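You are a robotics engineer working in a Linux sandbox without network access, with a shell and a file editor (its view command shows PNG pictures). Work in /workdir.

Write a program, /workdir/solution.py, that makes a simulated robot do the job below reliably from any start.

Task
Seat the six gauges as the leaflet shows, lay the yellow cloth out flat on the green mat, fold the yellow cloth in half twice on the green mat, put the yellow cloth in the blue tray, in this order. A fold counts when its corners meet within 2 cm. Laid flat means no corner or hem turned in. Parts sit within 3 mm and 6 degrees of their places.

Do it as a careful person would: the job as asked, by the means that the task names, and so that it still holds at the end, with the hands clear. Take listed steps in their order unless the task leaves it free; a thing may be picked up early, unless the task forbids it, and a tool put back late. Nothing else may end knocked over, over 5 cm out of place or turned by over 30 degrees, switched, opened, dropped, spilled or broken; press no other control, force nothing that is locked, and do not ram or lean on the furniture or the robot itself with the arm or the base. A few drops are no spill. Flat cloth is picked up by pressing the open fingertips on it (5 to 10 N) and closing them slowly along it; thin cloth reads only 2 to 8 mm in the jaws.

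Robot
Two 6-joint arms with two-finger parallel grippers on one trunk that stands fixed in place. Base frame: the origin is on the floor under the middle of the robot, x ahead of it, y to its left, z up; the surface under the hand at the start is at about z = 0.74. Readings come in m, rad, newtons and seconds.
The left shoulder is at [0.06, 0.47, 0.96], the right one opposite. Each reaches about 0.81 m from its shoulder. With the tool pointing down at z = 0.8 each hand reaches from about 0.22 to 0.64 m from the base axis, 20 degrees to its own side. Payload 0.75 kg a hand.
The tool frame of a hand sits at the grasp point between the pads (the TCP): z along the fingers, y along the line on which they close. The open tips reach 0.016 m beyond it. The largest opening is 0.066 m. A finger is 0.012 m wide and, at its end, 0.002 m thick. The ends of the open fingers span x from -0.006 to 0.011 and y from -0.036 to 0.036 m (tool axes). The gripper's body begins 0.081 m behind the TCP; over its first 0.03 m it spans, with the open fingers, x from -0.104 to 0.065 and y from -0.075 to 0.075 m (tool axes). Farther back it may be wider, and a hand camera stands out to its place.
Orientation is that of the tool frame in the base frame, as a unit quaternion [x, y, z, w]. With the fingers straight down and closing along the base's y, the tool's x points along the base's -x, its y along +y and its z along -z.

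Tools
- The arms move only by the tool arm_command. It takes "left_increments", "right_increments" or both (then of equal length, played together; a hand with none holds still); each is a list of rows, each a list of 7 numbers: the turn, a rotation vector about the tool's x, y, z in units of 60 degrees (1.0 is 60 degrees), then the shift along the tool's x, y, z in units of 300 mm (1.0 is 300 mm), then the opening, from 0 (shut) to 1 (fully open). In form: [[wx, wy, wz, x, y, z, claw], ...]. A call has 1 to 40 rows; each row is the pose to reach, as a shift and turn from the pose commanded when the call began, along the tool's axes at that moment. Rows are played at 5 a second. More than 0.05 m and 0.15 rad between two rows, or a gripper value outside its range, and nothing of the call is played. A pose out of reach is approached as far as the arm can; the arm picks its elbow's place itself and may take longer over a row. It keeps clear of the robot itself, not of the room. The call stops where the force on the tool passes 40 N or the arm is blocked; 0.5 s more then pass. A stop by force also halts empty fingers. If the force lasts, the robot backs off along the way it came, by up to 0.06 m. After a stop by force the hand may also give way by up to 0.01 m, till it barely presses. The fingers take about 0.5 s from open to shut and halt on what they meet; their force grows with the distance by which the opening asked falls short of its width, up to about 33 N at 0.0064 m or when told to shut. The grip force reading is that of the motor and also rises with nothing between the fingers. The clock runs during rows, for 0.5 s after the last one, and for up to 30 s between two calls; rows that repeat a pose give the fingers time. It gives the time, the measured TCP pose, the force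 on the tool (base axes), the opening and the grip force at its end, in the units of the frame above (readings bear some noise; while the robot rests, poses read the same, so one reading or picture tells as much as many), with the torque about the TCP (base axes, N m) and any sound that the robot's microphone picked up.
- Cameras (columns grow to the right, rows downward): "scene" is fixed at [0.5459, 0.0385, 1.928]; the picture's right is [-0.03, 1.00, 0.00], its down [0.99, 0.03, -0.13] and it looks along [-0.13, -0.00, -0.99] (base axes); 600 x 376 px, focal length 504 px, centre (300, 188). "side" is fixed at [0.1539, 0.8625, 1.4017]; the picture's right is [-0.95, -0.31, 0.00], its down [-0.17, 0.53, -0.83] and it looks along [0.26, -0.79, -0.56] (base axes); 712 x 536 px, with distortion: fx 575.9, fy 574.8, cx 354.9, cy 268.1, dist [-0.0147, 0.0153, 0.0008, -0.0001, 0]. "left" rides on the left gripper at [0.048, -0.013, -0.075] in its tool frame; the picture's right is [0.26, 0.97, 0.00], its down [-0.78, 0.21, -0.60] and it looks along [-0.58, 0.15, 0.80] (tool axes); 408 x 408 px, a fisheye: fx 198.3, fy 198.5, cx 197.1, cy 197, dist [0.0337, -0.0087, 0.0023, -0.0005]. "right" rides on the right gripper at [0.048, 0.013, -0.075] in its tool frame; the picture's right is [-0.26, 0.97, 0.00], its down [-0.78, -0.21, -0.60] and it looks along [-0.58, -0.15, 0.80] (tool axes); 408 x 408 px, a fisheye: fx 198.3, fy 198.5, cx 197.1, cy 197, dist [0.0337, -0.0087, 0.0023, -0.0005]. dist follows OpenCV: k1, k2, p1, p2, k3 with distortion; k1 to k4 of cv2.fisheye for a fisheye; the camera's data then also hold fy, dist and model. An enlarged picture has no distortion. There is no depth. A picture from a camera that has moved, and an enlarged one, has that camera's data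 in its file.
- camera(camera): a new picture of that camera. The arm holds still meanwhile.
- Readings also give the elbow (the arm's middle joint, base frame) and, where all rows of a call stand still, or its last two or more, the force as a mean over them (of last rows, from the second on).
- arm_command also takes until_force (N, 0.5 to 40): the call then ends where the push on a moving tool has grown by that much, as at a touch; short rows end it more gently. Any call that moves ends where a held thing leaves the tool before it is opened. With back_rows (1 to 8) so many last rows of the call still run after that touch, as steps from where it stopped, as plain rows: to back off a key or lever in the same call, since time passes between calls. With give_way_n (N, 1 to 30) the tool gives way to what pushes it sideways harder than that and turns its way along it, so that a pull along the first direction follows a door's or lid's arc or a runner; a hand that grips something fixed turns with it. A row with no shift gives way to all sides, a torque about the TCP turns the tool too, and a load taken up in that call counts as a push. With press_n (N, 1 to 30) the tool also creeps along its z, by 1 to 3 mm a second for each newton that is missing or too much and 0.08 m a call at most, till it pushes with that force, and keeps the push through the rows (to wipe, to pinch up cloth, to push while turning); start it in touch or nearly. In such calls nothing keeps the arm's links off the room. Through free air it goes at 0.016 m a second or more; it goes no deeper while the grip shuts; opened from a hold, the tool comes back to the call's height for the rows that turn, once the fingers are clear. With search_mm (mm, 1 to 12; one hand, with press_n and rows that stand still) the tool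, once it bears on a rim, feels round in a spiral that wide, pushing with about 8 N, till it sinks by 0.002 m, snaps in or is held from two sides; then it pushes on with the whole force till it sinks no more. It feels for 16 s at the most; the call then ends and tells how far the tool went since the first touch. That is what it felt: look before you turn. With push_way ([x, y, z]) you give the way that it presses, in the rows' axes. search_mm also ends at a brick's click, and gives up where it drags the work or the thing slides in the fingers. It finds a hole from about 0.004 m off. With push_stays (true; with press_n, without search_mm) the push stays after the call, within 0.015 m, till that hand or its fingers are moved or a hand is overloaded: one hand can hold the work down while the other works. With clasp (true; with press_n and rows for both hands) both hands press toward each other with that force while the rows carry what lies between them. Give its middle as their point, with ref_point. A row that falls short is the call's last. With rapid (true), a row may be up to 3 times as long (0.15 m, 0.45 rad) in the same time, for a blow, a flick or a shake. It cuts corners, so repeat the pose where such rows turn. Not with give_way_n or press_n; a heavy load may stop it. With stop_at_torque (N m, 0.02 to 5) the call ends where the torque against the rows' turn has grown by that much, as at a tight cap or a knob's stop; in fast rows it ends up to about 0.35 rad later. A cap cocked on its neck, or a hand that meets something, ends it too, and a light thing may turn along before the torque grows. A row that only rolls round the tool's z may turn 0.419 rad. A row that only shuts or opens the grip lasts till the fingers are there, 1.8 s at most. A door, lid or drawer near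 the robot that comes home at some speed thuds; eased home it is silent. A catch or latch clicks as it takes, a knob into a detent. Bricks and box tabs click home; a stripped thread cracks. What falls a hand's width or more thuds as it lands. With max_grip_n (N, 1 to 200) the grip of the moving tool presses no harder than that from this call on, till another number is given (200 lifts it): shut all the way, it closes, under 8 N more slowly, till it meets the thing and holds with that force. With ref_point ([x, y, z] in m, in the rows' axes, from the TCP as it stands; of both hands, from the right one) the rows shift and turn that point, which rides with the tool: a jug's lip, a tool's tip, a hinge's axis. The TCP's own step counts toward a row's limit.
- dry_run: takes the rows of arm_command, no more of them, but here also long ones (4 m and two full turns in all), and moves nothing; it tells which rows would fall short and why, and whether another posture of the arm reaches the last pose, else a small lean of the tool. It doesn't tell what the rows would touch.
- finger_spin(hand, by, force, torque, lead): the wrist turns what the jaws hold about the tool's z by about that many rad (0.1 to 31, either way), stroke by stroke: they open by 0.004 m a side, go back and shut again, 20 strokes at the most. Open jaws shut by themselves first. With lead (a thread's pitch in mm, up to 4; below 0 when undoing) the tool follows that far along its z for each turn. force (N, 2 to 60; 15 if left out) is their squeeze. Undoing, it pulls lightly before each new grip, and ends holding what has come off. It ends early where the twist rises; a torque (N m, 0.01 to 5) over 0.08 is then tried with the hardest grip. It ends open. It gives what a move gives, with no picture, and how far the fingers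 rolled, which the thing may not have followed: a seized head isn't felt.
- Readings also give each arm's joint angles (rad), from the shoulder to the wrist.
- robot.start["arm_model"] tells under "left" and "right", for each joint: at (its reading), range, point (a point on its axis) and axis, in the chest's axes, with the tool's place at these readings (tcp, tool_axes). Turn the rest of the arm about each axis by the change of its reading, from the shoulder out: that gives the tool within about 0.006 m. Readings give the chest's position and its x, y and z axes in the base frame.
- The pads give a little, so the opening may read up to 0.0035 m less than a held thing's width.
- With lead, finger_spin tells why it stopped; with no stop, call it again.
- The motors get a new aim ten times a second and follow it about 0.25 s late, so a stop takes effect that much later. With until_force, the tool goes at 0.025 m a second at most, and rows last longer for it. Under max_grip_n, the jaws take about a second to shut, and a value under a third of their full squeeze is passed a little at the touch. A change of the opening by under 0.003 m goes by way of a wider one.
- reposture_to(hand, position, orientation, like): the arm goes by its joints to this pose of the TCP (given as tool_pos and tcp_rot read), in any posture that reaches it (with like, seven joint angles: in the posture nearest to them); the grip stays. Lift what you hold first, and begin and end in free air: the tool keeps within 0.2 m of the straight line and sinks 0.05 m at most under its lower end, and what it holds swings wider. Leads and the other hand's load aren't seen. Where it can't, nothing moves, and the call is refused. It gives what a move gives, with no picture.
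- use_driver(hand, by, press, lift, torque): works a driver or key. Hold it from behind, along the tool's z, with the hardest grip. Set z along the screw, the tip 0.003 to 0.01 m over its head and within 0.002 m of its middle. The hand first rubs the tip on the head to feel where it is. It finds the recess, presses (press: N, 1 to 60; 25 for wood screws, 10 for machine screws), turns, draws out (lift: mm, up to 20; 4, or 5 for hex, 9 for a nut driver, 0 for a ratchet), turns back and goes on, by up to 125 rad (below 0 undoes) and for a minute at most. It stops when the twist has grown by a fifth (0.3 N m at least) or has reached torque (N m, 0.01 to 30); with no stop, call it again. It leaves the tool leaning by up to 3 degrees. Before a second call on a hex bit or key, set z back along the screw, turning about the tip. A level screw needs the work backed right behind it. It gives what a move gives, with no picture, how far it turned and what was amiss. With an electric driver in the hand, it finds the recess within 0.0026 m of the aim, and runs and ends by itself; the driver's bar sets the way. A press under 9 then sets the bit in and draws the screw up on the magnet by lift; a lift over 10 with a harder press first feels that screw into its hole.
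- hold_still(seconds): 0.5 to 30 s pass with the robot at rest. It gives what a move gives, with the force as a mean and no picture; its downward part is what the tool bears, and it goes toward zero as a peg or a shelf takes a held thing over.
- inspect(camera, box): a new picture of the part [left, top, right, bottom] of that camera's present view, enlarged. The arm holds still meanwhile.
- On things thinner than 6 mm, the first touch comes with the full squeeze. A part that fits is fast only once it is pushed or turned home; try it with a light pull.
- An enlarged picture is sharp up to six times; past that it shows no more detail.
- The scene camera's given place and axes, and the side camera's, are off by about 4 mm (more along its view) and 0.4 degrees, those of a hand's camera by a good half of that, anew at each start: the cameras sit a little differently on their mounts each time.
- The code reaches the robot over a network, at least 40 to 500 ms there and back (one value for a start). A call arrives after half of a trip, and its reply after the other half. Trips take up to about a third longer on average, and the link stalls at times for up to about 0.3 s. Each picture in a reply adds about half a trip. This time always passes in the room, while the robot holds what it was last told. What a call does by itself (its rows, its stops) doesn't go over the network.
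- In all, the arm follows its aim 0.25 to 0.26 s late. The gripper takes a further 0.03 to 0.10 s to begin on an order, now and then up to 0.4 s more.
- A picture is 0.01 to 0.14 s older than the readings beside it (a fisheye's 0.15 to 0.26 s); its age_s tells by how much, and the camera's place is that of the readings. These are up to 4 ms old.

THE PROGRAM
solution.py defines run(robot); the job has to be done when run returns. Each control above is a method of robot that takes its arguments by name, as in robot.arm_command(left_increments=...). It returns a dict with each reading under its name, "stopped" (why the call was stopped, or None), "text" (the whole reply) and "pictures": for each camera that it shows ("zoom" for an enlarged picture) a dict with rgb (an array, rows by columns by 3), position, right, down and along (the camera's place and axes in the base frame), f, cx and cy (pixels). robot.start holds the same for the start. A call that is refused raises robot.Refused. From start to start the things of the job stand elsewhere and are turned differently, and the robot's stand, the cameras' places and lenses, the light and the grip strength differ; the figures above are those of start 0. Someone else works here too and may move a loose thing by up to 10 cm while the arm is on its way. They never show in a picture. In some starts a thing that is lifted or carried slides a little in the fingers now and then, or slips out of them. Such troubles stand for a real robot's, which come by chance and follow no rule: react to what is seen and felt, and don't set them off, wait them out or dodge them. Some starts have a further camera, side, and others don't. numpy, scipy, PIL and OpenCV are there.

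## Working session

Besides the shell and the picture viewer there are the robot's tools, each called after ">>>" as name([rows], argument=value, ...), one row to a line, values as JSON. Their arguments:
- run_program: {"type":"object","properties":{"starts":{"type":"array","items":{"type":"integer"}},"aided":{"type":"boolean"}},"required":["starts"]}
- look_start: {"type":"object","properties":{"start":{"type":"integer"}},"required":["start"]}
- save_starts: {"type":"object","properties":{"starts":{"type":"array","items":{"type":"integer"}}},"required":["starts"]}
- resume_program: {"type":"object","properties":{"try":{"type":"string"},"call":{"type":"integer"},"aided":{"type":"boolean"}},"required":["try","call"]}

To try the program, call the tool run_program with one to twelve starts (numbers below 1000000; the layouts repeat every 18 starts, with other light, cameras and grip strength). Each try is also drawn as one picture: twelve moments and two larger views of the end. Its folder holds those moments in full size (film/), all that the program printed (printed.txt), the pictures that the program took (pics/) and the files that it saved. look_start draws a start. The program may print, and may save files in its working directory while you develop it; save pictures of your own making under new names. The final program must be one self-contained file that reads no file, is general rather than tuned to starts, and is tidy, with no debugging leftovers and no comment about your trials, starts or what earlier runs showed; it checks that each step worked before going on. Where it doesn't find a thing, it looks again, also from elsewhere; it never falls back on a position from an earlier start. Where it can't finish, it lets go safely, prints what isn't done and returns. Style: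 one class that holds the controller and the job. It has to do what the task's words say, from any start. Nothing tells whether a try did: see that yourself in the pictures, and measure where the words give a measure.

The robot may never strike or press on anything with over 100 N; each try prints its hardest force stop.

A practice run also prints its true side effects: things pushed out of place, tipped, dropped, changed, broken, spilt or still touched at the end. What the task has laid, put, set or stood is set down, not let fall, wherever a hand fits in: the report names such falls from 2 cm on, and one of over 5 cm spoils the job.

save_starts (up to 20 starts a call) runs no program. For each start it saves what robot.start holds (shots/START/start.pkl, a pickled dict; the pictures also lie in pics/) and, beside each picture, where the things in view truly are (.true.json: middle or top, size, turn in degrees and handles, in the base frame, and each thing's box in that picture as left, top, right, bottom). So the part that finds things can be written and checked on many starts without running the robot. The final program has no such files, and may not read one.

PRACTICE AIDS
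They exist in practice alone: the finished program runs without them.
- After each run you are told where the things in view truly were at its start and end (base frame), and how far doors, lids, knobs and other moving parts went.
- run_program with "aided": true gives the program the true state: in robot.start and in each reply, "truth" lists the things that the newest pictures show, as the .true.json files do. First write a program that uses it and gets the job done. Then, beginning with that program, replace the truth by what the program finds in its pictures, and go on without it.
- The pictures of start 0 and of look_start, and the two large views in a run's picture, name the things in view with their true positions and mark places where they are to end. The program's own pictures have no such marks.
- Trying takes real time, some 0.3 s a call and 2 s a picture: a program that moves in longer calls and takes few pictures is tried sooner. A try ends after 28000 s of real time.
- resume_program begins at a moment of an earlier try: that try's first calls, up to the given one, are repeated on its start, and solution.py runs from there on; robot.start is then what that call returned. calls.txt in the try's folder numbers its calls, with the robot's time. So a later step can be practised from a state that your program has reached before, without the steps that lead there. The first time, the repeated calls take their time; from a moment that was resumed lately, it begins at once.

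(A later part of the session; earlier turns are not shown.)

```bash
cd /workdir && cat src/p5_cloth.py
```

```text
#BEGIN CONSTANTS
CLOTH_SIDE = 0.30
PINCH_OPENING = 0.05
GATHERED = 0.0038
LIGHT_GRIP = 2.5
FIRM_GRIP = 5
HEM_HOLD = 0.26
HELD_CLOTH = 0.0009
HANG_Z = 1.07
WIDEST_HOLD = 0.262
DRAG_CURVE = ((0.04, 1, 0), (0.3, 0.88, 0.1), (0.55, 0.72, 0.25), (0.76, 0.48, 0.45), (0.9, 0.24, 0.65), (0.98, 0.08, 0.85), (1, 0, 1))
DRAW_IN_CURVE = ((0.04, 0.275), (0.3, 0.238), (0.55, 0.177), (0.75, 0.104), (0.9, 0.05), (1, 0.03), (1.005, 0.019), (1.01, 0.008))
TRAY_TOP = 0.77
TRAY_SIDE = 0.208
CORNER_WEIGHTS = [1.23, -0.45, -0.52, 0.09, -0.1, -0.94, -0.73, -0.28]
Hold = namedtuple("Hold", "middle yaw span axes")
#END CONSTANTS
    # ---------------------------------------------------------------- seeing the cloth

    def find_tray(self, picture):
        """Finds the blue tray, and lists all that stands around the mat as upright posts."""
        points = self.plane(self.mat + [-0.16, -0.62], (200, 220), TRAY_TOP, 0.002)
        red, yellow, light = self.tints(self.mosaic([picture], points))
        labels, count = ndimage.label(cv2.morphologyEx(((yellow < -0.25) & (red < -0.15)).astype(np.uint8), cv2.MORPH_OPEN, disc(1)))
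        boxes = [cv2.minAreaRect(points[labels == label][:, :2].astype(np.float32)) for label in range(1, count + 1)]
        boxes = [box for box in boxes if np.abs(np.array(box[1]) - TRAY_SIDE).max() < 0.025]
        if not boxes:
            raise Trouble("the blue tray is not in view")
        self.tray = np.array(boxes[0][0]), wrap(boxes[0][2], 90)
        rim = [self.tray[0] + TRAY_SIDE * (way(angle) / 2 + slide * way(angle + 90))
               for angle in self.tray[1] + np.arange(0, 360, 90) for slide in np.linspace(-0.5, 0.5, 20)]
        self.around = np.vstack([self.posts(), [(*point, 0.003, TRAY_TOP) for point in rim]])
        self.log("tray", *self.tray, boxes[0][1])  #dbg

    def cloth_mask(self, image, points):
        red, yellow, light = self.tints(image)
        sure = (yellow > 0.6) & (red > -0.08) & (red < 0.45) & (light > 3.3)
        likely = sure | (self.on_mat(points, 0.006) & (red > -0.1) & (yellow > 0.2))
        sure = largest_blob(cv2.morphologyEx(sure.astype(np.uint8), cv2.MORPH_OPEN, disc(2)))
        labels = ndimage.label(cv2.morphologyEx(likely.astype(np.uint8), cv2.MORPH_OPEN, disc(1)))[0]
        return ndimage.binary_fill_holes(np.isin(labels, labels[sure]) & (labels > 0))

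    def look_at_cloth(self):
        """The cloth from above, with both hands out of the way."""
        self.park(*HANDS)
        frame = self.take("scene")
        with contextlib.suppress(Trouble):
            self.find_tray(frame)
        points = self.plane(MAP_ORIGIN, np.array(MAP_SHAPE) // 3, MAT_Z, 3 * MAP_STEP)
        near = np.abs(points[..., :2] - self.mat - [-0.02, -0.15]) < [0.235, 0.5]
        mask = self.cloth_mask(self.mosaic([frame], points) * near.all(-1, keepdims=True), points)
        if mask.sum() * (3 * MAP_STEP) ** 2 < 0.004:
            raise Trouble("the yellow cloth is not in view")
        low, high = points[mask][:, :2].min(0) - 0.03, points[mask][:, :2].max(0) + 0.03
        points = self.plane(low, ((high - low) / MAP_STEP).astype(int), MAT_Z + 0.002)
        image = self.mosaic([frame] + self.take_tiles(low + 0.02, high - 0.02), points)
        cloth = {"image": image, "origin": low, "mask": self.cloth_mask(image, points)}
        cloth["outline"] = low + MAP_STEP * self.smooth_outline(cloth["mask"])
        cloth["middle"] = points[cloth["mask"]][:, :2].mean(0)
        cloth["area"] = cloth["mask"].sum() * MAP_STEP ** 2
        self.dump("cloth", cloth=cloth, truth=self.truth("yellow cloth"), mat=self.mat)  #dbg
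        return cloth

    @staticmethod
    def smooth_outline(mask):
        """A mask's outline in cells, anticlockwise and evenly spaced."""
        outline = ndimage.gaussian_filter1d(outline_of(mask), 1.0, axis=0, mode="wrap")
        if (outline[:, 0] * np.roll(outline[:, 1], -1) - outline[:, 1] * np.roll(outline[:, 0], -1)).sum() < 0:
            outline = outline[::-1]
        outline = np.vstack([outline, outline[:1]])
        run = np.r_[0, np.cumsum(length(np.diff(outline, axis=0)))]
        return np.stack([np.interp(np.arange(0, run[-1] - 0.5), run, column) for column in outline.T], 1)

    def find_tips(self, cloth):
        """The points of the cloth's outline, each with the odds that it is one of the cloth's own corners."""
        outline = self.smooth_outline(cloth["mask"])
        red, _, light = self.tints(cloth["image"], 1.0)
        inside = cv2.erode(cloth["mask"].astype(np.uint8), disc(6)) > 0
        stripes = np.clip(red - np.median(red[cloth["mask"]]) - 0.03, 0, 0.05) / 0.05
        creases = length(np.stack(np.gradient(blur(light, 1.0)), -1))

        def bend(reach):
            ahead, behind = np.roll(outline, -reach, 0) - outline, outline - np.roll(outline, reach, 0)
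            return np.degrees(np.arctan2(behind[:, 0] * ahead[:, 1] - behind[:, 1] * ahead[:, 0], (ahead * behind).sum(1)))

        bends = {reach: bend(reach) for reach in (5, 12, 25, 45)}
        peak = bends[5] + bends[12] + bends[25]
        cells = np.moveaxis(np.indices(inside.shape), 0, -1)
        tips = []
        for index in np.flatnonzero((peak == ndimage.maximum_filter1d(peak, 41, mode="wrap")) & (peak > 70)):
            tip = outline[index]
            sides = [outline[(index + sign * np.arange(4, 41)) % len(outline)] - tip for sign in (1, -1)]
            ways = [unit(side[20] - side[0]) for side in sides]
            inward = heading(ways[0]) + (heading(ways[1]) - heading(ways[0])) % 360 / 2
            along = (cells - tip) @ np.array([way(inward - 45), way(inward + 45)]).T
            cell = inside & (along.max(-1) < 58) & (along.min(-1) > -10)
            near = cell & (along.max(-1) < 40)
            crooked = sum(np.std(side @ [-straight[1], straight[0]]) for side, straight in zip(sides, ways))
            features = [min(bends[5][index], 75) / 30, abs(bends[12][index] - 88) / 30, max(0, 85 - bends[25][index]) / 30,
                        max(0, bends[25][index] - 95) / 30, np.log(crooked + 0.5),
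                        np.sqrt(stripes[cell].mean()) * 5 if cell.any() else 1,
                        np.log(creases[near].mean() * 100 + 0.3) if near.any() else 1, 1.0]
            tips.append({"at": cloth["origin"] + MAP_STEP * tip, "index": index, "inward": inward, "sharp": bends[25][index] > 60,
                         "features": features,  #dbg
                         "odds": 1 / (1 + np.exp(-np.dot(features, CORNER_WEIGHTS)))})
        return tips

    @staticmethod
    def corners_of(cloth, yaw):
        """Where the straight sides of an oblong cloth meet, seen along about this heading:
        near left, near right, far right, far left."""
        outline = cloth["outline"]
        yaw += wrap(cv2.minAreaRect((outline / MAP_STEP).astype(np.float32))[2] - yaw, 90)
        ends = [np.argmax(outline @ way(yaw + angle)) for angle in (45, 135, 225, 315, 45)]
        lines = []
        for first, last in zip(ends, ends[1:]):
            side = np.roll(outline, -first, 0)[:max(4, (last - first) % len(outline))]
            side = side[len(side) // 10:len(side) - len(side) // 10]
            dx, dy, x, y = cv2.fitLine(side.astype(np.float32), cv2.DIST_L1, 0, 1e-4, 1e-3).ravel()
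            lines.append(np.cross([x, y, 1], [x + dx, y + dy, 1]))
        corners = np.cross(lines, np.roll(lines, -1, 0))
        return corners[:, :2] / (corners[:, 2:] + 1e-9)

    def glance(self, hand, middle, reach=0.12):
        """The points around a middle at which a hand's camera shows cloth lying on the bench."""
        points = self.plane(np.asarray(middle)[:2] - reach, (int(2 * reach / MAP_STEP),) * 2, MAT_Z + 0.002)
        image = self.mosaic([self.locate(hand)], points)
        mask = self.cloth_mask(image, points)
        self.trace_mask("g" + hand[0], image, mask)  #dbg
        return points[mask][:, :2]

    # ---------------------------------------------------------------- handling the cloth

    def plan_pinch(self, hand, point, across, inward, least_pitch=14):
        """The best way to pinch at a point, closing along about the heading across: cost and pose.
        The heading inward leads farther onto the cloth."""
        bearing, plans = self.bearing(hand, point), []
        for yaw in bearing + np.arange(-100, 101, 5):
            plans.append((abs(wrap(yaw + 90 - across, 180)) + 0.03 * abs(yaw - bearing), yaw))
        best = np.inf, None
        for cost, yaw in sorted(plans):
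            for pitch in range(least_pitch, 45, 3):
                total = cost + 0.3 * pitch + max(0, pitch - 35)
                if total >= best[0]:
                    break
                pose = self.tips_to(at(point, self.ground(point)), tool_axes(yaw, pitch),
                                    claw=PINCH_OPENING / MAX_OPENING, inward=0.005 * way(inward))
                distance, bend = self.stretch(hand, pose["to"], pose["axes"])
                if (0.26 < distance < 0.565 and 0.4 < bend < 2
                        and self.clearance(pose["to"], pose["axes"], PINCH_OPENING, self.around) > 0.006):
                    best = total, pose
        return best

    def touch_down(self, poses):
        """Presses the open fingertips of one or both hands on the cloth."""
        self.move(**{hand: [dict(pose, to=at(pose["to"], 0.9)), {"by": UP * (pose["to"][2] - 0.865)}] for hand, pose in poses.items()})
        for hand in poses:
            self.locate(hand)
            self.trim(hand)
        self.move(pace=0.012, **{hand: {"to": pose["to"] + UP * 0.005} for hand, pose in poses.items()})
        down = unit(sum(-UP @ self.goal[hand][1] for hand in poses))
        self.move(rest=0, options={"press_n": 6.5, "push_way": down.tolist()}, **{hand: {"rows": 5} for hand in poses})

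    def jaws(self, hands, opening, force=200, rows=1):
        """Brings the jaws to an opening; cloth that shifts between them may stop a call on the way."""
        for _ in range(4):
            with contextlib.suppress(Trouble):
                self.move(rest=2, options={"max_grip_n": force}, **{hand: {"claw": opening / MAX_OPENING, "rows": rows} for hand in hands})
                return
            rows = 2
        self.claw.update({hand: opening / MAX_OPENING for hand in hands})

    def lift_off(self, *hands, by=0.025):
        """Raises hands that have pressed on the bench, and takes up the height that the pressing has left them at."""
        with contextlib.suppress(Trouble):
            self.move(pace=0.012, **{hand: {"by": UP * by} for hand in hands})
        for hand in hands:
            self.aim[hand] = self.aim[hand][0] + UP * (self.pose(hand)[0] - self.goal[hand][0]), self.aim[hand][1]

    def pinch(self, poses, force):
        """Gathers the cloth with one or both hands and lifts it a little. It is held lightly, because
        a hard squeeze leaves kinks. A hand that gets nothing tries again farther in."""
        for attempt in range(3):
            self.touch_down({hand: dict(pose, to=pose["to"] + at(attempt * pose["inward"], 0)) for hand, pose in poses.items()})
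            self.trace_tips("pre", poses)  #dbg
            self.jaws(poses, GATHERED, rows=6)
            self.jaws(poses, 0, force)
            self.lift_off(*poses)
            self.log("PINCH", *[f"{h[0]}{self.opening(h) * 1e3:.1f}mm/{self.reading[h + '_finger_force']:.0f}N" for h in poses])  #dbg
            self.trace_tips("pin", poses)  #dbg
            poses = {hand: pose for hand, pose in poses.items() if self.opening(hand) < HELD_CLOTH}
            if not poses:
                return
            self.move(rest=0, options={"max_grip_n": 200}, **{hand: {"by": UP * 0.03} for hand in poses})
        self.check_hold(*poses)

    def check_hold(self, *hands):
        for hand in hands:
            if self.opening(hand) < HELD_CLOTH:
                raise Trouble(f"the {hand} hand does not hold the cloth")

    def within_reach(self, hand, point, axes):
        """A waypoint for the fingertips with these axes, leant outward or inward only as far as reach demands."""
        across = at(way(self.bearing(hand, point) - 90), 0)
        for lean in sorted(range(-30, 91), key=abs):
            pose = self.tips_to(point, turn(across * np.radians(lean)) @ axes)
            distance, bend = self.stretch(hand, pose["to"], pose["axes"])
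            if distance < 0.565 and 0.38 < bend < 2.0:
                if point[2] > 0.86 or (self.clearance(pose["to"], pose["axes"], 0.03, self.around) > 0.005 and (
                        pose["to"] + self.gripper_shape(0.0) @ pose["axes"].T)[:, 2].min() > min(0.755, point[2] - 0.01)):
                    return pose
                break
        raise Trouble(f"the {hand} hand cannot reach {np.round(point, 2)}")

    @staticmethod
    def hold_of(poses, splay=14, tilt=0):
        """How two hands will hold the cloth after these pinches: wrists splayed apart, fingers tilted outward."""
        left, right = (poses[hand]["to"] + poses[hand]["axes"] @ TIPS for hand in HANDS)
        yaw = wrap(heading(left - right) - 90)
        rolls = {hand: np.clip(wrap(heading(poses[hand]["axes"][:, 1]) - 90 - yaw + 45 * SIDE[hand]), -85, 85) - 45 * SIDE[hand]
                 for hand in HANDS}
        axes = {hand: turn([0, -np.radians(tilt), 0]) @ turn([-np.radians(splay) * SIDE[hand], 0, 0]) @ tool_axes(rolls[hand])
                for hand in HANDS}
        return Hold((left + right)[:2] / 2, yaw, length((left - right)[:2]) - 0.005, axes)

    def abreast(self, hold, path):
        """Routes for both hands with the cloth between them; a path lists their middle, height and heading."""
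        routes = {hand: [self.within_reach(hand, at(middle + way(yaw + 90) * SIDE[hand] * hold.span / 2, z),
                                           turn(UP * np.radians(yaw)) @ hold.axes[hand]) for middle, z, yaw in path]
                  for hand in HANDS}
        if min(self.hand_gap([(pose["to"], pose["axes"]) for pose in pair]) for pair in zip(*routes.values())) < 0.022:
            raise Trouble("the hands would come too close")
        return routes

    @staticmethod
    def hang_path(hold, middle, yaw, z):
        """A path that peels the held cloth off the bench and turns it as it comes free."""
        return [(hold.middle + part * (middle - hold.middle), height, hold.yaw + turned * (yaw - hold.yaw))
                for part, height, turned in ((0.05, 0.87, 0.1), (0.2, 0.97, 0.35), (0.55, z, 0.75), (1, z, 1))]

    @staticmethod
    def drag_path(start, end, yaw, drop, low):
        """A path that lays cloth hanging down by drop so that its lowest hem always trails."""
        travel = length(end - start)
        return [(start + unit(end - start) * (ahead * drop + dragged * (travel - drop)), max(low, MAT_Z + height * drop), yaw)
                for ahead, height, dragged in DRAG_CURVE]

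    @staticmethod
    def first_feasible(plan, choices):
        """The plan for the first of these choices with which it is within reach."""
        for choice in choices:
            with contextlib.suppress(Trouble):
                return plan(choice)
        raise Trouble("the cloth cannot be laid within reach")

    def let_go(self, *hands):
        """Opens the hands and draws them off; shutting them then tells whether cloth has come along."""
        for claw in (0.5, 1.0, 1.0):
            axes = {hand: self.goal[hand][1] for hand in hands}
            self.jaws(hands, 0.016)
            self.move(rest=2, **{hand: {"claw": claw, "by": axes[hand][:, 1] * axes[hand][2, 1] * claw * 0.045, "rows": 3} for hand in hands})
            self.move(pace=0.014, rest=0, **{hand: [{"by": -0.017 * axes[hand][:, 2]}, {"by": UP * 0.055}] for hand in hands})
            self.jaws(hands, 0)
            hands = [hand for hand in hands if self.opening(hand) > HELD_CLOTH]
            if not hands:
                return
            self.log("HOOKED", hands)  #dbg
            self.move(pace=0.02, **{hand: {"by": -UP * 0.06} for hand in hands})

    def trail(self, hand):
        """Lets the cloth hang from one hand, then draws it out across the mat toward that hand's side."""
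        side, route, now = SIDE[hand], [], self.tips(hand)
        roll = np.clip(wrap(heading(self.goal[hand][1][:, 1]) - 90 - self.bearing(hand, now)), -70, 70)
        path = [at(now, max(now[2], 0.95)), at(now, 1.17)] + [
            at(self.mat + [-0.06, y * side], z) for y, z in ((-0.14, 1.17), (-0.13, 1.08), (-0.03, 0.94), (0.08, 0.81), (0.15 - 0.02 * side, 0.765))]
        for point in path:
            bearing = self.bearing(hand, point)
            route.append(self.first_feasible(lambda back: self.within_reach(hand, point - at(back * way(bearing), 0), tool_axes(bearing + roll)),
                                             np.arange(0, 0.3, 0.01)))
        self.move(rest=3, **{hand: route[:3]})
        self.move(pace=0.03, **{hand: route[3:]})
        self.let_go(hand)

    def recover_cloth(self):
        """After trouble, lays whatever the hands still hold on the bench, and frees them."""
        holding = [hand for hand in HANDS if self.claw[hand] == 0 and self.opening(hand) > HELD_CLOTH]
        if not holding or max(self.tips(hand)[2] for hand in holding) < 0.83:
            self.let_go(*[hand for hand in HANDS if self.tips(hand)[2] < 0.83] or HANDS)
            return
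        other = HANDS[holding[-1] == "left"]
        self.move(**{other: {"claw": 1.0}})
        self.move(**{other: {"by": at(-0.05 * way(self.bearing(other, self.tips(other))), 0.04)}})
        self.park(other)
        self.trail(holding[-1])

    # ---------------------------------------------------------------- laying the cloth flat

    def find_grips(self, cloth):
        """Places to take hold of. The fingers close along the cloth's outline, and keep far enough
        from its points to leave no kink in a corner."""
        outline, grips = cloth["outline"], []
        spots = [(tip, side * 38) for tip in cloth["tips"] for side in (1, -1)]
        spots += [({"at": outline[index], "index": index, "sharp": False, "odds": 0.0}, 0) for index in range(0, len(outline) - 10, 25)
                  if all(abs(wrap(index - tip["index"], len(outline))) > 50 for tip in cloth["tips"])]
        for spot, slide in spots:
            behind, middle, ahead = outline[(spot["index"] + slide + np.array([-25, 0, 25])) % len(outline)]
            along = heading(ahead - behind)
            point = middle + 0.012 * way(along + 90)
            fingers = (point + np.outer([-0.5, 0.5], PINCH_OPENING * way(along)) - cloth["origin"]) / MAP_STEP
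            off = 2 - ndimage.map_coordinates(cloth["mask"].astype(float), fingers.T, order=0).sum()
            kinks = sum(tip["odds"] for tip in cloth["tips"] if length(tip["at"] - point) < 0.03)
            tried = sum(length(point - place) < 0.02 for place in self.tried)
            grips.append(dict(spot, point=point, along=along, worth=spot["odds"] + 0.2 * spot["sharp"] - 0.3 * off - kinks - 0.5 * tried))
        return grips

    def plan_grip(self, hand, grip):
        return self.plan_pinch(hand, grip["point"], grip["along"], grip["along"] + 90)

    def lane(self, x):
        """A point on the line along which the cloth is laid, this far beyond the mat's middle."""
        return np.array([self.mat[0] + x, np.clip(0, self.mat[1] - 0.012, self.mat[1])])

    def plan_spread(self, hold, span):
        """Paths to hang the cloth from both hands and to lay it on the mat, moving outward."""
        def plan(far):
            start = self.lane(max(-0.2, far - 0.31, 0.28 - self.mat[0]))
            paths = (self.hang_path(hold, self.lane(-0.12), 0, HANG_Z),
                     [(start, HANG_Z, 0)] + self.drag_path(start, self.lane(far), 0, 0.25, MAT_Z + 0.035))
            self.abreast(hold._replace(span=span), paths[0][-1:] + paths[1])
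            self.abreast(hold, paths[0])
            return paths

        return self.first_feasible(plan, np.arange(0.14, 0.05, -0.015))

    def choose_pair(self, cloth, grips):
        """The best two grips for opening the cloth further with both hands: their pinches, or None."""
        pairs = []
        for left, right in itertools.permutations(grips, 2):
            span, yaw = length(left["point"] - right["point"]), wrap(heading(left["point"] - right["point"]) - 90)
            if 0.13 < span < 0.31 and abs(yaw) < 100 and max(left["odds"], right["odds"]) > 0:
                detour = abs(wrap(left["index"] - right["index"], len(cloth["outline"]))) * MAP_STEP / (length(left["at"] - right["at"]) + 1e-3) - 1
                worth = left["worth"] + right["worth"] + max(left["odds"], right["odds"]) / 2 + 2 * min(1.0, span / WIDEST_HOLD)
                pairs.append((worth - min(1.5, 8 * detour) - abs(yaw) / 300 - left["at"][0] - right["at"][0], left, right))
        best = -np.inf, None, None
        for worth, left, right in sorted(pairs, key=lambda pair: -pair[0])[:60]:
            if worth < best[0]:
                break
            (cost, pose), (other_cost, other) = self.plan_grip("left", left), self.plan_grip("right", right)
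            worth -= (cost + other_cost) / 150
            if worth > best[0] and self.hand_gap([(one["to"], one["axes"]) for one in (pose, other)]) > 0.025:
                with contextlib.suppress(Trouble):
                    self.plan_spread(self.hold_of({"left": pose, "right": other}), WIDEST_HOLD)
                    best = worth, {"left": pose, "right": other}, (left, right)
        return best[1:]

    def tauten(self, hold):
        """Parts the hands low over the bench until the cloth between them is about taut, which shows as a growing lag.
        Returns the new hold."""
        def lag():
            left, right = (place + axes @ TIPS for place, axes in map(self.pose, HANDS))
            return hold.span - length(left - right)

        place, lags = [(hold.middle, MAT_Z + 0.06, hold.yaw)], []
        while hold.span < WIDEST_HOLD - 0.005:
            wider = hold._replace(span=min(WIDEST_HOLD, hold.span + 0.009 * bool(lags)))
            try:
                routes = self.abreast(wider, place)
            except Trouble:
                break
            hold = wider
            self.move(pace=0.02, **routes)
            lags.append(lag())
            if lags[-1] > max(0.006, min(lags[-3:]) + 0.005):
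                self.log("TAUT", hold.span, np.array(lags[-6:]) * 1e3)  #dbg
                return hold._replace(span=hold.span - lags[-1] - 0.006)
        self.log("WIDE", hold.span, np.array(lags[-6:]) * 1e3)  #dbg
        return hold

    def spread(self, poses):
        """Hangs the cloth from two pinches and lays it outward, which leaves its free hem nearest to the robot."""
        hold = self.hold_of(poses)
        hang, lay = self.plan_spread(hold, max(hold.span, WIDEST_HOLD))
        self.log("SPREAD span", hold.span, "yaw", hold.yaw, "to", lay[-1][0][0] - self.mat[0])  #dbg
        self.pinch(poses, FIRM_GRIP)
        may_tauten, self.slipped = not self.slipped, True
        if may_tauten:
            hold = self.tauten(hold)
        self.check_hold(*HANDS)
        self.move(pace=0.035, rest=4, **self.abreast(hold, hang))
        self.check_hold(*HANDS)
        self.slipped = False
        self.move(pace=0.025, **self.abreast(hold, lay))
        self.let_go(*HANDS)

    def free_hem(self, cloth):
        """The left and right corner of a whole, straight hem that faces the robot, or None."""
        outline, hems = cloth["outline"], []
        for left, right in itertools.permutations([tip for tip in cloth["tips"] if tip["odds"] > 0.25], 2):
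            span, yaw = length(left["at"] - right["at"]), wrap(heading(left["at"] - right["at"]) - 90)
            run = (right["index"] - left["index"]) % len(outline) * MAP_STEP
            skew = max(abs(wrap(left["inward"] - yaw + 45)), abs(wrap(right["inward"] - yaw - 45)))
            if 0.27 < span < 0.315 and run < 0.32 and abs(yaw) < 45 and skew < 25:
                hems.append((left["odds"] + right["odds"], left["at"], right["at"]))
        self.log("HEMS", *[(round(h[0], 2), round(length(h[1] - h[2]), 3)) for h in hems])  #dbg
        return max(hems, key=lambda hem: hem[0])[1:] if hems else None

    def plan_draw_in(self, corners):
        """Shallow pinches at both corners of a hem, and routes to hang the cloth from them and to lay it toward the robot.
        The hem stays a little slack and the fingers point along the trailing cloth, or it would be creased."""
        yaw = wrap(heading(corners[0] - corners[1]) - 90)
        poses = {hand: self.plan_pinch(hand, corner - 0.001 * way(yaw) - 0.014 * SIDE[hand] * way(yaw + 90), yaw, yaw)[1]
                 for hand, corner in zip(HANDS, corners)}
        if not all(poses.values()):
            raise Trouble("the cloth's corners are out of reach")
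        hold = self.hold_of(poses, 8, 40)._replace(span=HEM_HOLD)

        def plan(far):
            start, end = self.lane(far), self.lane(max(-0.145, far - 0.305, 0.325 - self.mat[0]))
            lay = [(start + gone * (end - start), MAT_Z + height, 0) for gone, height in DRAW_IN_CURVE]
            return poses, self.abreast(hold, self.hang_path(hold, start, 0, HANG_Z)), self.abreast(hold, lay)

        return self.first_feasible(plan, np.arange(0.17, 0.08, -0.015))

    def draw_in(self, poses, hang, lay):
        self.log("DRAW IN")  #dbg
        self.pinch(poses, LIGHT_GRIP)
        self.move(pace=0.035, rest=3, **hang)
        self.check_hold(*HANDS)
        self.move(pace=0.02, **lay)
        self.let_go(*HANDS)

    def fetch(self, grips):
        """Draws the cloth out across the mat with one hand."""
        plans = [(*self.plan_grip(hand, grip), hand, grip) for grip in grips for hand in HANDS
                 if abs(grip["point"][1] - 0.47 * SIDE[hand]) < 0.65]
        plans = [plan for plan in plans if plan[1]]
        if not plans:
            raise Trouble("the yellow cloth is out of reach")
        _, pose, hand, grip = min(plans, key=lambda plan: plan[0] / 150 - plan[3]["worth"])
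        self.log("FETCH", hand, grip["odds"])  #dbg
        self.tried.append(grip["point"])
        self.pinch({hand: pose}, FIRM_GRIP)
        self.trail(hand)

    def measure(self, cloth, yaw):
        """An oblong cloth's corners, its sides (near, right, far, left), and how far its outline falls short
        of each corner."""
        corners = self.corners_of(cloth, yaw)
        short = length(cloth["outline"][:, None] - corners).min(0)
        return corners, length(np.roll(corners, -1, 0) - corners), short

    def lies_flat(self, cloth, slack):
        """Whether the cloth lies on the mat at its full size, with no corner or hem turned in; slack widens the limits."""
        corners, sides, short = self.measure(cloth, 0)
        self.log("FLAT?", cloth["area"] / 0.09, sides * 1e3, short * 1e3)  #dbg
        return (cloth["area"] > (0.955 - 2 * slack) * CLOTH_SIDE ** 2 and np.abs(sides - CLOTH_SIDE).max() < 0.018 + slack
                and short.max() < 0.012 + slack / 2 and self.on_mat(corners, -slack).all()
                and abs(wrap(heading(corners[0] - corners[1]) - 90)) < 20)

    def open_further(self, cloth, stuck):
        """One move that opens the cloth: by a free hem if there is one, else by two grips, else by one."""
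        corners = self.free_hem(cloth)
        if corners and not self.drawn_in:
            self.drawn_in = True
            self.draw_in(*self.plan_draw_in(corners))
            return
        self.drawn_in = False
        grips = self.find_grips(cloth)
        poses, pair = (None, None) if stuck else self.choose_pair(cloth, grips)
        if poses:
            self.log("PAIR", *[grip["odds"] for grip in pair]); self.trace_pair(pair)  #dbg
            self.tried += [grip["point"] for grip in pair]
            self.spread(poses)
        else:
            self.fetch(grips)
        self.tried.clear()

    def lay_flat(self):
        """Opens the cloth move by move until it lies flat. Returns the view of it."""
        shares = []
        for _ in range(self.most_moves):
            try:
                cloth = self.look_at_cloth()
                self.trace_cloth(f"n{self.robot._n}", cloth)  #dbg
                if self.lies_flat(cloth, min(0.02, 0.003 * sum(share > 0.9 for share in shares))):
                    return cloth
                shares.append(cloth["area"] / CLOTH_SIDE ** 2)
                stuck = len(shares) > 3 and shares[-1] < 0.55 and np.ptp(shares[-3:]) < 0.05
                if stuck:
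                    shares.append(0)
                self.open_further(dict(cloth, tips=self.find_tips(cloth)), stuck)
            except Trouble as trouble:
                print("Trying again:", trouble)
                self.log("TROUBLE", trouble)  #dbg
                self.recover_cloth()
        raise Trouble("the cloth could not be laid flat")
```

```bash
cd /workdir && cat src/p1_arm.py src/p3_room.py
```

```text
    # ---------------------------------------------------------------- arms

    def __init__(self, robot):
        self.robot = robot
        self.reading = robot.start
        self.chain, self.aim, self.goal, self.claw = {}, {}, {}, {}
        self.joints, self.slide, self.offset = {}, {}, {}
        self.error, self.doubt, self.mount = {}, {}, {}
        self.gain, self.frames = {}, {}
        chest = np.array(robot.start["chest position"])
        used = [0, 1, 3, 4, 5, 6]
        for hand in HANDS:
            model = robot.start["arm_model"][hand]
            chain = self.chain[hand] = {
                "at": np.array(model["at"])[used], "range": np.array(model["range"])[used],
                "point": np.array(model["point"])[used] + chest, "axis": unit(np.array(model["axis"])[used]),
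                "tcp": np.array(model["tcp"]) + chest,
                "axes": turn(turn_of(np.array(model["tool_axes"]).T))}
            self.aim[hand] = self.goal[hand] = chain["tcp"], chain["axes"]
            self.claw[hand] = min(1.0, self.opening(hand) / MAX_OPENING)
            self.joints[hand] = chain["at"].copy()
            self.slide[hand], self.offset[hand] = np.zeros(6), np.zeros(3)
            self.error[hand] = np.zeros(18)
            self.doubt[hand] = np.diag(np.r_[0.02, 0.01, 0.015, 0.06, 0.025, 0.05, 0.012, 0.02, 0.02,
                                             [0.002] * 3, [0.006, 0.006, 0.03], [0.008, 0.008, 0.003]] ** 2)
            picture = self.wrap_picture(robot.start["pictures"][hand], hand)
            self.mount[hand] = {"shift": np.zeros(3), "turn": picture["axes"] @ chain["axes"],
                                "place": (picture["place"] - chain["tcp"]) @ chain["axes"]}
        #INIT

    def opening(self, hand):
        return self.reading[hand + "_gripper_width"]

    def forward(self, hand, joints):
        """Tool pose and Jacobian of the arm as its motors know it."""
        chain = self.chain[hand]
        rotation, shift, axes, points = np.eye(3), np.zeros(3), [], []
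        for axis, point, angle in zip(chain["axis"], chain["point"], joints - chain["at"]):
            axes.append(rotation @ axis)
            points.append(rotation @ point + shift)
            step = turn(axis * angle)
            shift = shift + rotation @ (point - step @ point)
            rotation = rotation @ step
        place, axes = rotation @ chain["tcp"] + shift, np.array(axes)
        return place, rotation @ chain["axes"], np.vstack([np.cross(axes, place - np.array(points)).T, axes.T])

    def true_forward(self, hand, joints):
        """The same, corrected by the calibration: joint offsets, sag, tool offset and base offset."""
        error = self.error[hand]
        bent = joints + error[:6]
        bent[[1, 2, 4]] -= error[6:9] * self.forward(hand, joints)[2][2, [1, 2, 4]]
        place, axes, jacobian = self.forward(hand, bent)
        return place + axes @ error[9:12] + error[15:], axes @ turn(error[12:15]), jacobian

    def inverse(self, hand, place, axes, joints, true=True):
        joints = joints.copy()
        for _ in range(40):
            now, now_axes, jacobian = (self.true_forward if true else self.forward)(hand, joints)
            miss = np.r_[place - now, turn_of(axes @ now_axes.T)]
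            if np.abs(miss).max() < 3e-5:
                return joints
            step = np.linalg.solve(jacobian.T @ jacobian + 1e-6 * np.eye(6), jacobian.T @ miss)
            joints += step / max(1.0, np.abs(step).max() / 0.3)
        raise Trouble(f"the {hand} hand cannot reach {np.round(place, 2)}")

    def read_joints(self, hand):
        """Joint angles, refined by the finer reading of the tool's pose."""
        rough = np.array(self.reading[hand + "_joint angles"])[[0, 1, 3, 4, 5, 6]]
        place, axes, jacobian = self.forward(hand, rough)
        miss = np.array(self.reading[hand + "_tool_pos"]) - place
        return rough + jacobian[:3].T @ np.linalg.solve(jacobian[:3] @ jacobian[:3].T + 1e-3 * np.eye(3), miss)

    def pose(self, hand):
        """Where the tool truly is."""
        return self.true_forward(hand, self.read_joints(hand))[:2]

    def learn_pose(self, hand, joints, place, axes, noise):
        """Kalman update of the calibration from one measured tool pose."""
        now, now_axes, jacobian = self.true_forward(hand, joints)
        effect = np.zeros((6, 18))
        effect[:, :6] = jacobian
        effect[:, 6:9] = -jacobian[:, [1, 2, 4]] * jacobian[2, [1, 2, 4]]
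        effect[:3, 9:12] = effect[3:, 12:15] = now_axes
        effect[:3, 15:] = np.eye(3)
        doubt = self.doubt[hand] + effect.T @ effect * 1e-7
        gain = doubt @ effect.T @ np.linalg.inv(effect @ doubt @ effect.T + noise)
        self.error[hand] = self.error[hand] + gain @ np.r_[place - now, turn_of(axes @ now_axes.T)]
        self.doubt[hand] = (np.eye(18) - gain @ effect) @ doubt

    def lag(self, hand, joints, slide):
        """How far each motor's aim must lead its joint to overcome weight and friction."""
        lever = -self.forward(hand, joints)[2][2]
        middle = np.array([2, 12 - 42 * lever[1], -9 + 20 * lever[2], -11, 1 - 45 * lever[4], 5])
        width = np.array([2.5, 4 + 27 * lever[1], 7.5, 0, 3.5, 2.5])
        return (middle + width * slide) * 1e-3

    def stretch(self, hand, place, axes):
        """Distance from shoulder to wrist, and the wrist's bend (below 0 if upward), at a tool pose."""
        wrist = place - WRIST_LENGTH * axes[:, 2] - self.chain[hand]["point"][1]
        distance = length(wrist)
        slope = np.arcsin(wrist[2] / distance) - np.arccos(min(1.0, distance / 0.606))
        forearm = np.r_[np.cos(slope) * unit(wrist[:2]), np.sin(slope)]
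        under = np.r_[np.sin(slope) * unit(wrist[:2]), -np.cos(slope)]
        return distance, np.copysign(np.arccos(np.clip(forearm @ axes[:, 2], -1, 1)), under @ axes[:, 2])

    def bearing(self, hand, place):
        return heading(np.asarray(place)[:2] - self.chain[hand]["point"][1][:2])

    def least_pitch(self, hand, place, yaw, limit=0.555, most=80):
        """The smallest lean with which a place is in easy reach, or None."""
        for pitch in range(most + 1):
            distance, bend = self.stretch(hand, place, tool_axes(yaw, pitch))
            if distance < limit and 0.4 < bend < 2.0:
                return pitch
        return None

    def easy_axes(self, hand, place, yaw=None, pitch=0):
        """A comfortable tool orientation for a place."""
        yaw = self.bearing(hand, place) if yaw is None else yaw
        least = self.least_pitch(hand, place, yaw)
        least = 45 if least is None else least
        while pitch > least and self.stretch(hand, place, tool_axes(yaw, pitch))[1] < 0.4:
            pitch -= 2
        return tool_axes(yaw, max(pitch, least))

    def plan(self, routes, pace):
        """Cuts the hands' waypoints into equally many true poses, all within reach, with their openings."""
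        paths = {hand: [] for hand in routes}
        now = {hand: (*self.goal[hand], self.claw[hand]) for hand in routes}
        for points in zip(*routes.values()):
            ends, rows = {}, 1
            for hand, point in zip(routes, points):
                place, axes, claw = now[hand]
                ends[hand] = (np.asarray(point.get("to", place), float) + point.get("by", 0.0),
                              point.get("axes", axes), point.get("claw", claw))
                rows = max(rows, point.get("rows", 1), length(ends[hand][0] - place) / pace,
                           length(turn_of(axes.T @ ends[hand][1])) / min(0.13, 8 * pace))
            for hand in routes:
                (place, axes, claw), end = now[hand], ends[hand]
                spin = turn_of(axes.T @ end[1])
                for part in np.linspace(0, 1, int(np.ceil(rows - 1e-6)) + 1)[1:]:
                    between, turned = place + part * (end[0] - place), axes @ turn(part * spin)
                    wrist = between - WRIST_LENGTH * turned[:, 2] - self.chain[hand]["point"][1]
                    excess = length(wrist[:2]) - np.sqrt(max(0.0, FULL_REACH ** 2 - wrist[2] ** 2))
                    between[:2] -= max(0.0, excess) * unit(wrist[:2])
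                    paths[hand].append((between, turned, claw + part * (end[2] - claw)))
            now = ends
        return paths

    def move(self, pace=0.035, rest=1, options=None, **routes):
        """Moves one or both hands through waypoints. A waypoint may give a place (to), a shift (by),
        an orientation (axes), an opening (claw) and a least number of rows."""
        routes = {hand: route if isinstance(route, list) else [route] for hand, route in routes.items()}
        paths, aims, ends = self.plan(routes, pace), {}, {}
        for hand, path in paths.items():
            joints, slide = self.joints[hand], self.slide[hand]
            aims[hand] = [(*self.aim[hand], self.claw[hand])]
            for place, axes, claw in path:
                before, joints = joints, self.inverse(hand, place - self.offset[hand], axes, joints)
                if abs(joints[3]) > max(2.3, abs(before[3])):
                    raise Trouble(f"the {hand} wrist would have to flip")
                slide = np.clip(slide + (joints - before) / 0.002, -1, 1)
                aims[hand].append((*self.forward(hand, joints + self.lag(hand, joints, slide))[:2], claw))
            ends[hand] = joints, slide, path[-1][:2]
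        for hand in paths:
            self.joints[hand], self.slide[hand], self.goal[hand] = ends[hand]
        self.play(aims, rest, options or {})

    def play(self, aims, rest, options):
        """Sends motor aims as rows; it is trouble if they are stopped or end far from the goal."""
        rows = {hand: [] for hand in aims}
        for pairs in zip(*(zip(aim, aim[1:]) for aim in aims.values())):
            spins = [turn_of(start[1].T @ end[1]) for start, end in pairs]
            count = max(max(length(end[0] - start[0]) / 0.048, length(spin) / 0.145, 1.0)
                        for (start, end), spin in zip(pairs, spins))
            for hand, (start, end), spin in zip(aims, pairs, spins):
                for part in np.linspace(0, 1, int(np.ceil(count)) + 1)[1:]:
                    rows[hand].append((start[0] + part * (end[0] - start[0]), start[1] @ turn(part * spin),
                                       start[2] + part * (end[2] - start[2])))
        rows = {hand: path + path[-1:] * rest for hand, path in rows.items()}
        for first in range(0, len(next(iter(rows.values()))), 40):
            call = {}
            for hand, path in rows.items():
                place, axes = self.aim[hand]
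                call[hand + "_increments"] = [
                    np.r_[turn_of(axes.T @ row[1]) / (np.pi / 3), (row[0] - place) @ axes / 0.3,
                          np.clip(row[2], 0, 1)].tolist() for row in path[first:first + 40]]
            self.reading = self.robot.arm_command(**call, **options)
            for hand, path in rows.items():
                last = path[first:first + 40][-1]
                self.aim[hand], self.claw[hand] = last[:2], last[2]
            self.trace_call(rows, options)  #dbg
            if self.reading["stopped"] or "out of reach" in self.reading["text"]:
                short = max(length(self.pose(hand)[0] - self.goal[hand][0]) for hand in rows)
                for hand in rows:
                    self.resume(hand, exact=bool(self.reading["stopped"]))
                if self.reading["stopped"] or short > 0.025:
                    raise Trouble(self.reading["stopped"] or "a pose is out of reach")
                return

    def resume(self, hand, exact):
        """Takes up the pose at which a call has left a hand."""
        joints = self.joints[hand] = self.read_joints(hand)
        self.goal[hand], self.offset[hand] = self.pose(hand), np.zeros(3)
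        self.aim[hand] = self.forward(hand, joints + (0 if exact else self.lag(hand, joints, 0)))[:2]
        if self.claw[hand] > 0:
            self.claw[hand] = min(1.0, self.opening(hand) / MAX_OPENING)

    def trim(self, hand, point=np.zeros(3), share=1.0):
        """Makes later moves allow for how far a point of the tool rests from where it was sent."""
        (place, axes), (sent, sent_axes, _) = self.pose(hand), self.true_forward(hand, self.joints[hand])
        self.offset[hand] = self.offset[hand] + share * (place - sent + (axes - sent_axes) @ point - self.offset[hand])

    def regain_posture(self, hand, place, axes):
        """Goes by the joints to a pose in free air, in the arm's usual posture."""
        joints = self.chain[hand]["at"]
        for part in np.linspace(0, 1, 9)[1:]:
            start, start_axes = self.chain[hand]["tcp"], self.chain[hand]["axes"]
            joints = self.inverse(hand, start + part * (place - start), start_axes @ turn(part * turn_of(start_axes.T @ axes)), joints)
        aim = self.forward(hand, joints + self.lag(hand, joints, 0))[:2]
        self.reading = self.robot.reposture_to(hand=hand, position=aim[0].tolist(), like=np.insert(joints, 2, 0).tolist(),
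                                               orientation=Rotation.from_matrix(aim[1]).as_quat().tolist())
        self.aim[hand], self.goal[hand], self.joints[hand], self.offset[hand] = aim, (place, axes), joints, np.zeros(3)

    def park(self, *hands):
        """Raises the hands and draws them back out of the overhead camera's view."""
        routes = {}
        for hand in hands:
            place, axes = self.goal[hand]
            raised = at(place, max(place[2], 0.92))
            if self.stretch(hand, raised, axes)[0] > 0.575:
                raised[:2] -= 0.03 * way(self.bearing(hand, place))
            between = np.array([min(place[0], 0.3), 0.25 * SIDE[hand], 1.04])
            routes[hand] = [{"to": raised}, {"to": between, "axes": self.easy_axes(hand, between)},
                            {"to": np.array([0.15, 0.22 * SIDE[hand], 1.06]), "axes": tool_axes(-70 * SIDE[hand])}]
            if length(place - routes[hand][2]["to"]) < 0.02:
                del routes[hand]
        try:
            if routes:
                self.move(pace=0.045, rest=0, **routes)
        except Trouble:
            for hand, (_, between, parked) in routes.items():
                self.regain_posture(hand, between["to"], between["axes"])
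                self.move(pace=0.045, rest=0, **{hand: parked})

    # ---------------------------------------------------------------- keeping clear

    @staticmethod
    def gripper_shape(opening):
        """Points on the gripper's outside, in tool axes."""
        def block(x, y, z, counts):
            return list(itertools.product(*(np.linspace(*span, count) for span, count in zip((x, y, z), counts))))

        points = (block((-0.035, 0.035), (-0.075, 0.075), (-0.072, -0.105), (5, 9, 2))
                  + block((0.03, 0.062), (-0.025, 0.025), (-0.066, -0.09), (3, 4, 2))
                  + block((-0.11, -0.03), (-0.025, 0.025), (-0.095, -0.14), (5, 3, 2))
                  + block((-0.035, 0.035), (-0.035, 0.035), (-0.12, -0.22), (3, 3, 4)))
        for z in np.linspace(TIP_LENGTH, -0.065, 9):
            flare = min(1.0, (TIP_LENGTH - z) / 0.061)
            for side in (-1, 1):
                points += block((-0.005 - 0.018 * flare, 0.009 + 0.018 * flare),
                                (side * opening / 2, side * (opening / 2 + 0.003 + 0.027 * flare)), (z, z), (4, 3, 1))
        return np.array(points)

    def clearance(self, place, axes, opening, posts):
        """The least gap between the gripper and upright posts, each given as (x, y, radius, top)."""
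        points, posts = place + self.gripper_shape(opening) @ axes.T, np.reshape(posts, (-1, 4))
        posts = posts[length(posts[:, :2] - place[:2]) < 0.25]
        points = points[points[:, 2] < posts[:, 3].max(initial=0) + 0.03]
        beside = length(points[:, None, :2] - posts[:, :2]) - posts[:, 2]
        above = points[:, 2:] - posts[:, 3]
        return np.where((beside > 0) & (above > 0), np.hypot(beside, above), np.maximum(beside, above)).min(initial=0.03)

    def hand_gap(self, poses):
        """The least gap between the two grippers at these poses."""
        one, other = (place + self.gripper_shape(0.05)[::2] @ axes.T for place, axes in poses)
        return length(one[:, None] - other).min()

    @staticmethod
    def tips_to(point, axes, **more):
        """A waypoint that brings the fingertips, rather than the grasp point, to a point."""
        return {"to": np.asarray(point) - axes @ TIPS, "axes": axes, **more}

    def tips(self, hand):
        place, axes = self.goal[hand]
        return place + axes @ TIPS

    def reach_over(self, hand, place, axes, claw):
        """Brings a hand down to a pose from above."""
        now, now_axes = self.goal[hand]
        route = [{"to": at(now, max(now[2], 0.88)), "claw": claw}] if now[2] < 0.88 and length((place - now)[:2]) > 0.05 else []
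        if length((place - now)[:2]) > 0.05:
            route.append({"to": at(place, max(place[2], 0.89)), "axes": axes, "claw": claw})
        self.move(**{hand: route + [{"to": place, "axes": axes, "claw": claw}]})
```

```bash
cd /workdir && cat tmp/k2.py tmp/off.py; cat exp/e47.py; cat src/dbg.py | sed -n 1,74p
```

```text
from off import *
j=offline('/workdir/runs/099_start55/state_half.pkl')
out=[]
d=lambda q:(round(heading(-q['axes'][:,0])),round(np.degrees(np.arccos(-q['axes'][2,2]))))
j.pinch=lambda p,f: out.append('P'+str([d(q) for q in p.values()]))
j.move=lambda **k: out.append('M'+str([round(np.degrees(np.arccos(-k[h][-1]['axes'][2,2]))) for h in HANDS if h in k]))
for n in ('check_hold','let_go','trace_side','flatten'): setattr(j,n,lambda *a,**k:None)
j.half_line=lambda c,n,f,i:(n+f)/2
def rect(c,a,b,y=0): return np.array([c+s*a/2*way(y)+t*b/2*way(y+90) for s,t in ((-1,1),(-1,-1),(1,-1),(1,1))])
for m in MATS:
  set_mat(j,m); s=SIDE[j.folding_hand()]
  crease=np.array([max(j.mat[0]-0.02,0.49),np.clip(0.03*s,j.mat[1]-0.025,j.mat[1]+0.025)])
  for e,y in ((np.zeros(2),0),(np.array([0.012,-0.012*s]),4*s)):
    for f,k in ((j.fold_once,rect(j.lane(max(-0.145,0.325-j.mat[0]))+[0.15,0]+e,.3,.3,y)),(j.fold_again,rect(crease-[0.06,0]+e,.15,.3,y)),(j.put_away,rect(crease-[0.06,0.075*s]+e,.15,.15,y))):
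      j.corners_of=lambda c,y,k=k:k
      try: f({'middle':k.mean(0)})
      except Trouble as t: out.append('!!'+str(t))
      out.append('|')
    print(m,' '.join(out).replace(', ',',')); out.clear()
import sys,pickle,types,numpy as np
sys.path.insert(0,'/workdir')
import solution as S
from solution import *
def offline(path='/workdir/runs/089_start55/state_half.pkl'):
    j=Job.__new__(Job); j.__dict__.update(pickle.load(open(path,'rb'))); j.log=lambda *a:None
    return j
def set_mat(j,m):
    d=np.array(m)-j.mat; j.mat=np.array(m,float); j.around=j.around+np.r_[d,0,0]; j.tray=(j.tray[0]+d,j.tray[1])
MATS=[(.461,-.03),(.511,.02),(.461,-.13),(.511,-.08),(.561,-.03),(.461,.07),(.461,-.08)]
import glob,cv2
from PIL import Image
def show(ims,cols=6,path='/workdir/tmp/sheet.png'):
    w=max(i.shape[1] for i in ims); rows=[]
    for k in range(0,len(ims),cols):
        r=ims[k:k+cols]; R=np.zeros((max(i.shape[0] for i in r),w*cols,3),np.uint8)
        for n,i in enumerate(r): R[:i.shape[0],n*w:n*w+i.shape[1]]=i[...,:3]
        rows.append(R)
    Image.fromarray(np.vstack(rows)).save(path)
def run(robot):
    import json
    V=json.load(open('/workdir/tmp/variant.json'))
    j=adopt(robot,'/workdir/runs/099_start55/state_half.pkl')
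    j.fold_again(j.look_at_cloth(),**V)
    c=j.look_at_cloth(); j.trace_cloth('q',c); corners(j,'quarter'); j.save_state('quarter')
    # debugging aids (not in the final build)
    def log(self, *a):
        if not hasattr(self, "_f"):
            import time; self._f = open("log.txt", "w"); self._t = time.time(); self._np = 0; self._calls = []
        import time
        fmt = lambda v: np.array2string(np.asarray(v, float), precision=4 if np.abs(v).max() < 1.5 else 1, suppress_small=True, max_line_width=300).replace("\n", "") if isinstance(v, np.ndarray) and v.size else (f"{v:.4g}" if isinstance(v, (float, np.floating)) else str(v))
        self._f.write(f"[c{self.robot._n} t{self.reading['time_s']:.0f} w{time.time() - self._t:.0f}] " + " ".join(" ".join(fmt(v).split()) for v in a) + "\n"); self._f.flush()

    def trace_call(self, rows, options):
        r = self.reading
        import pickle
        with open("calls.pkl", "ab") as f:
            for h in rows: pickle.dump(dict(h=h, aim=self.inverse(h, *self.aim[h], self.read_joints(h), true=False), q=self.read_joints(h), J=self.forward(h, self.read_joints(h))[2], F=r[h + "_ft_force"], T=r[h + "_torque"], opt=options, stopped=r["stopped"]), f)
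        extra = [l for l in r["text"].split("\n") if not l.startswith(("time_s", "left_", "right_", "chest", "left joints", "right joints", "stops so far"))]
        self.log("  mv", len(next(iter(rows.values()))), *[f"{h[0]}:{np.round(self.pose(h)[0], 3).tolist()} e{np.round((self.pose(h)[0] - self.goal[h][0]) * 1e3, 1).tolist()} F{np.round(r[h + '_ft_force']).astype(int).tolist()} w{self.opening(h) * 1e3:.1f} g{r[h + '_finger_force']}".replace(", ", ",") for h in rows], *([options] if options else []), *extra)

    def trace_picture(self, camera, picture):
        pass

    def dump(self, name, **data):
        import pickle
        self.log("dump", name)
        pickle.dump(data, open(f"d_{self.robot._n:04d}_{name}.pkl", "wb"))

    def save_state(self, name):
        import pickle
        pickle.dump({k: v for k, v in self.__dict__.items() if k not in ("robot", "_f", "_t", "_np", "_calls")}, open(f"state_{name}.pkl", "wb"))
        self.log("STATE", name)

    def truth(self, name):
        for t in self.robot._last.get("truth", []):
            if t["name"] == name: return t


    def before_pinch(self, hand, pose):
        t = self.truth("yellow cloth")
        if t:
            p = pose["to"] + pose["axes"] @ TIPS; k = np.array(t["own_corners"]); c = k[length(k - p).argmin()]
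            self.log("corner-from-pinch", hand, (c - p) * 1e3)

    pics = False

    def shot(self, name, rgb):
        cv2.imwrite(f"z_{self.robot._n:04d}_{name}.jpg", rgb[..., ::-1])

    def trace_mask(self, name, image, mask):
        if self.pics:
            v = image.copy(); cv2.drawContours(v, cv2.findContours(mask.astype(np.uint8), 0, 1)[0], -1, (255, 0, 255)); self.shot(name, v)

    def trace_tips(self, name, hands, r=0.05):
        for h in hands if self.pics else ():
            p, A = self.pose(h)
            self.shot(name + h[0], self.take(h, p + (TIPS + r * np.array(list(itertools.product([-1, 1], [-1.2, 1.2], [0])))) @ A.T)["rgb"])

    def trace_side(self, name, c, r=0.2):
        if not self.pics: return
        if "side" not in self.frames:
            try: self.frames["side"] = self.wrap_picture(self.robot.camera(camera="side")["pictures"]["side"], "side")
            except Exception: self.frames["side"] = None
        if self.frames["side"] is None: return
        px = self.project(self.frames["side"], np.asarray(c) + r * np.array(list(itertools.product([-.8, .8], [-1, 1], [-.7, .7]))))
        self.shot(name, self.enlarge("side", np.clip(px.min(0), 0, [690, 510]), np.clip(px.max(0), 20, [712, 536]))["rgb"])

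    def trace_cloth(self, name, cloth):
        t = self.truth("yellow cloth"); rect = cv2.minAreaRect((cloth["outline"] * 1e3).astype(np.float32))
        self.log("CLOTH", name, "area", cloth["area"] / 0.09, "rect", np.sort(rect[1]), round(wrap(rect[2], 90)), "mid", cloth["middle"] - self.mat)
        if t:
            k = np.array(t["own_corners"])
            self.log("  TRUE", t["lies_open"], t["top_z"], "gaps", np.array([round(length(a - b) * 1e3) for a, b in itertools.combinations(k, 2)]), "z", (k[:, 2] - MAT_Z) * 1e3)
        self.shot(name, cloth["image"]); self.save_state(name)

    def trace_pair(self, pair):
        t = self.truth("yellow cloth")
        if t: self.log("  true corner dist", *[round(length(np.array(t["own_corners"])[:, :2] - g["at"]).min() * 1e3) for g in pair])
```

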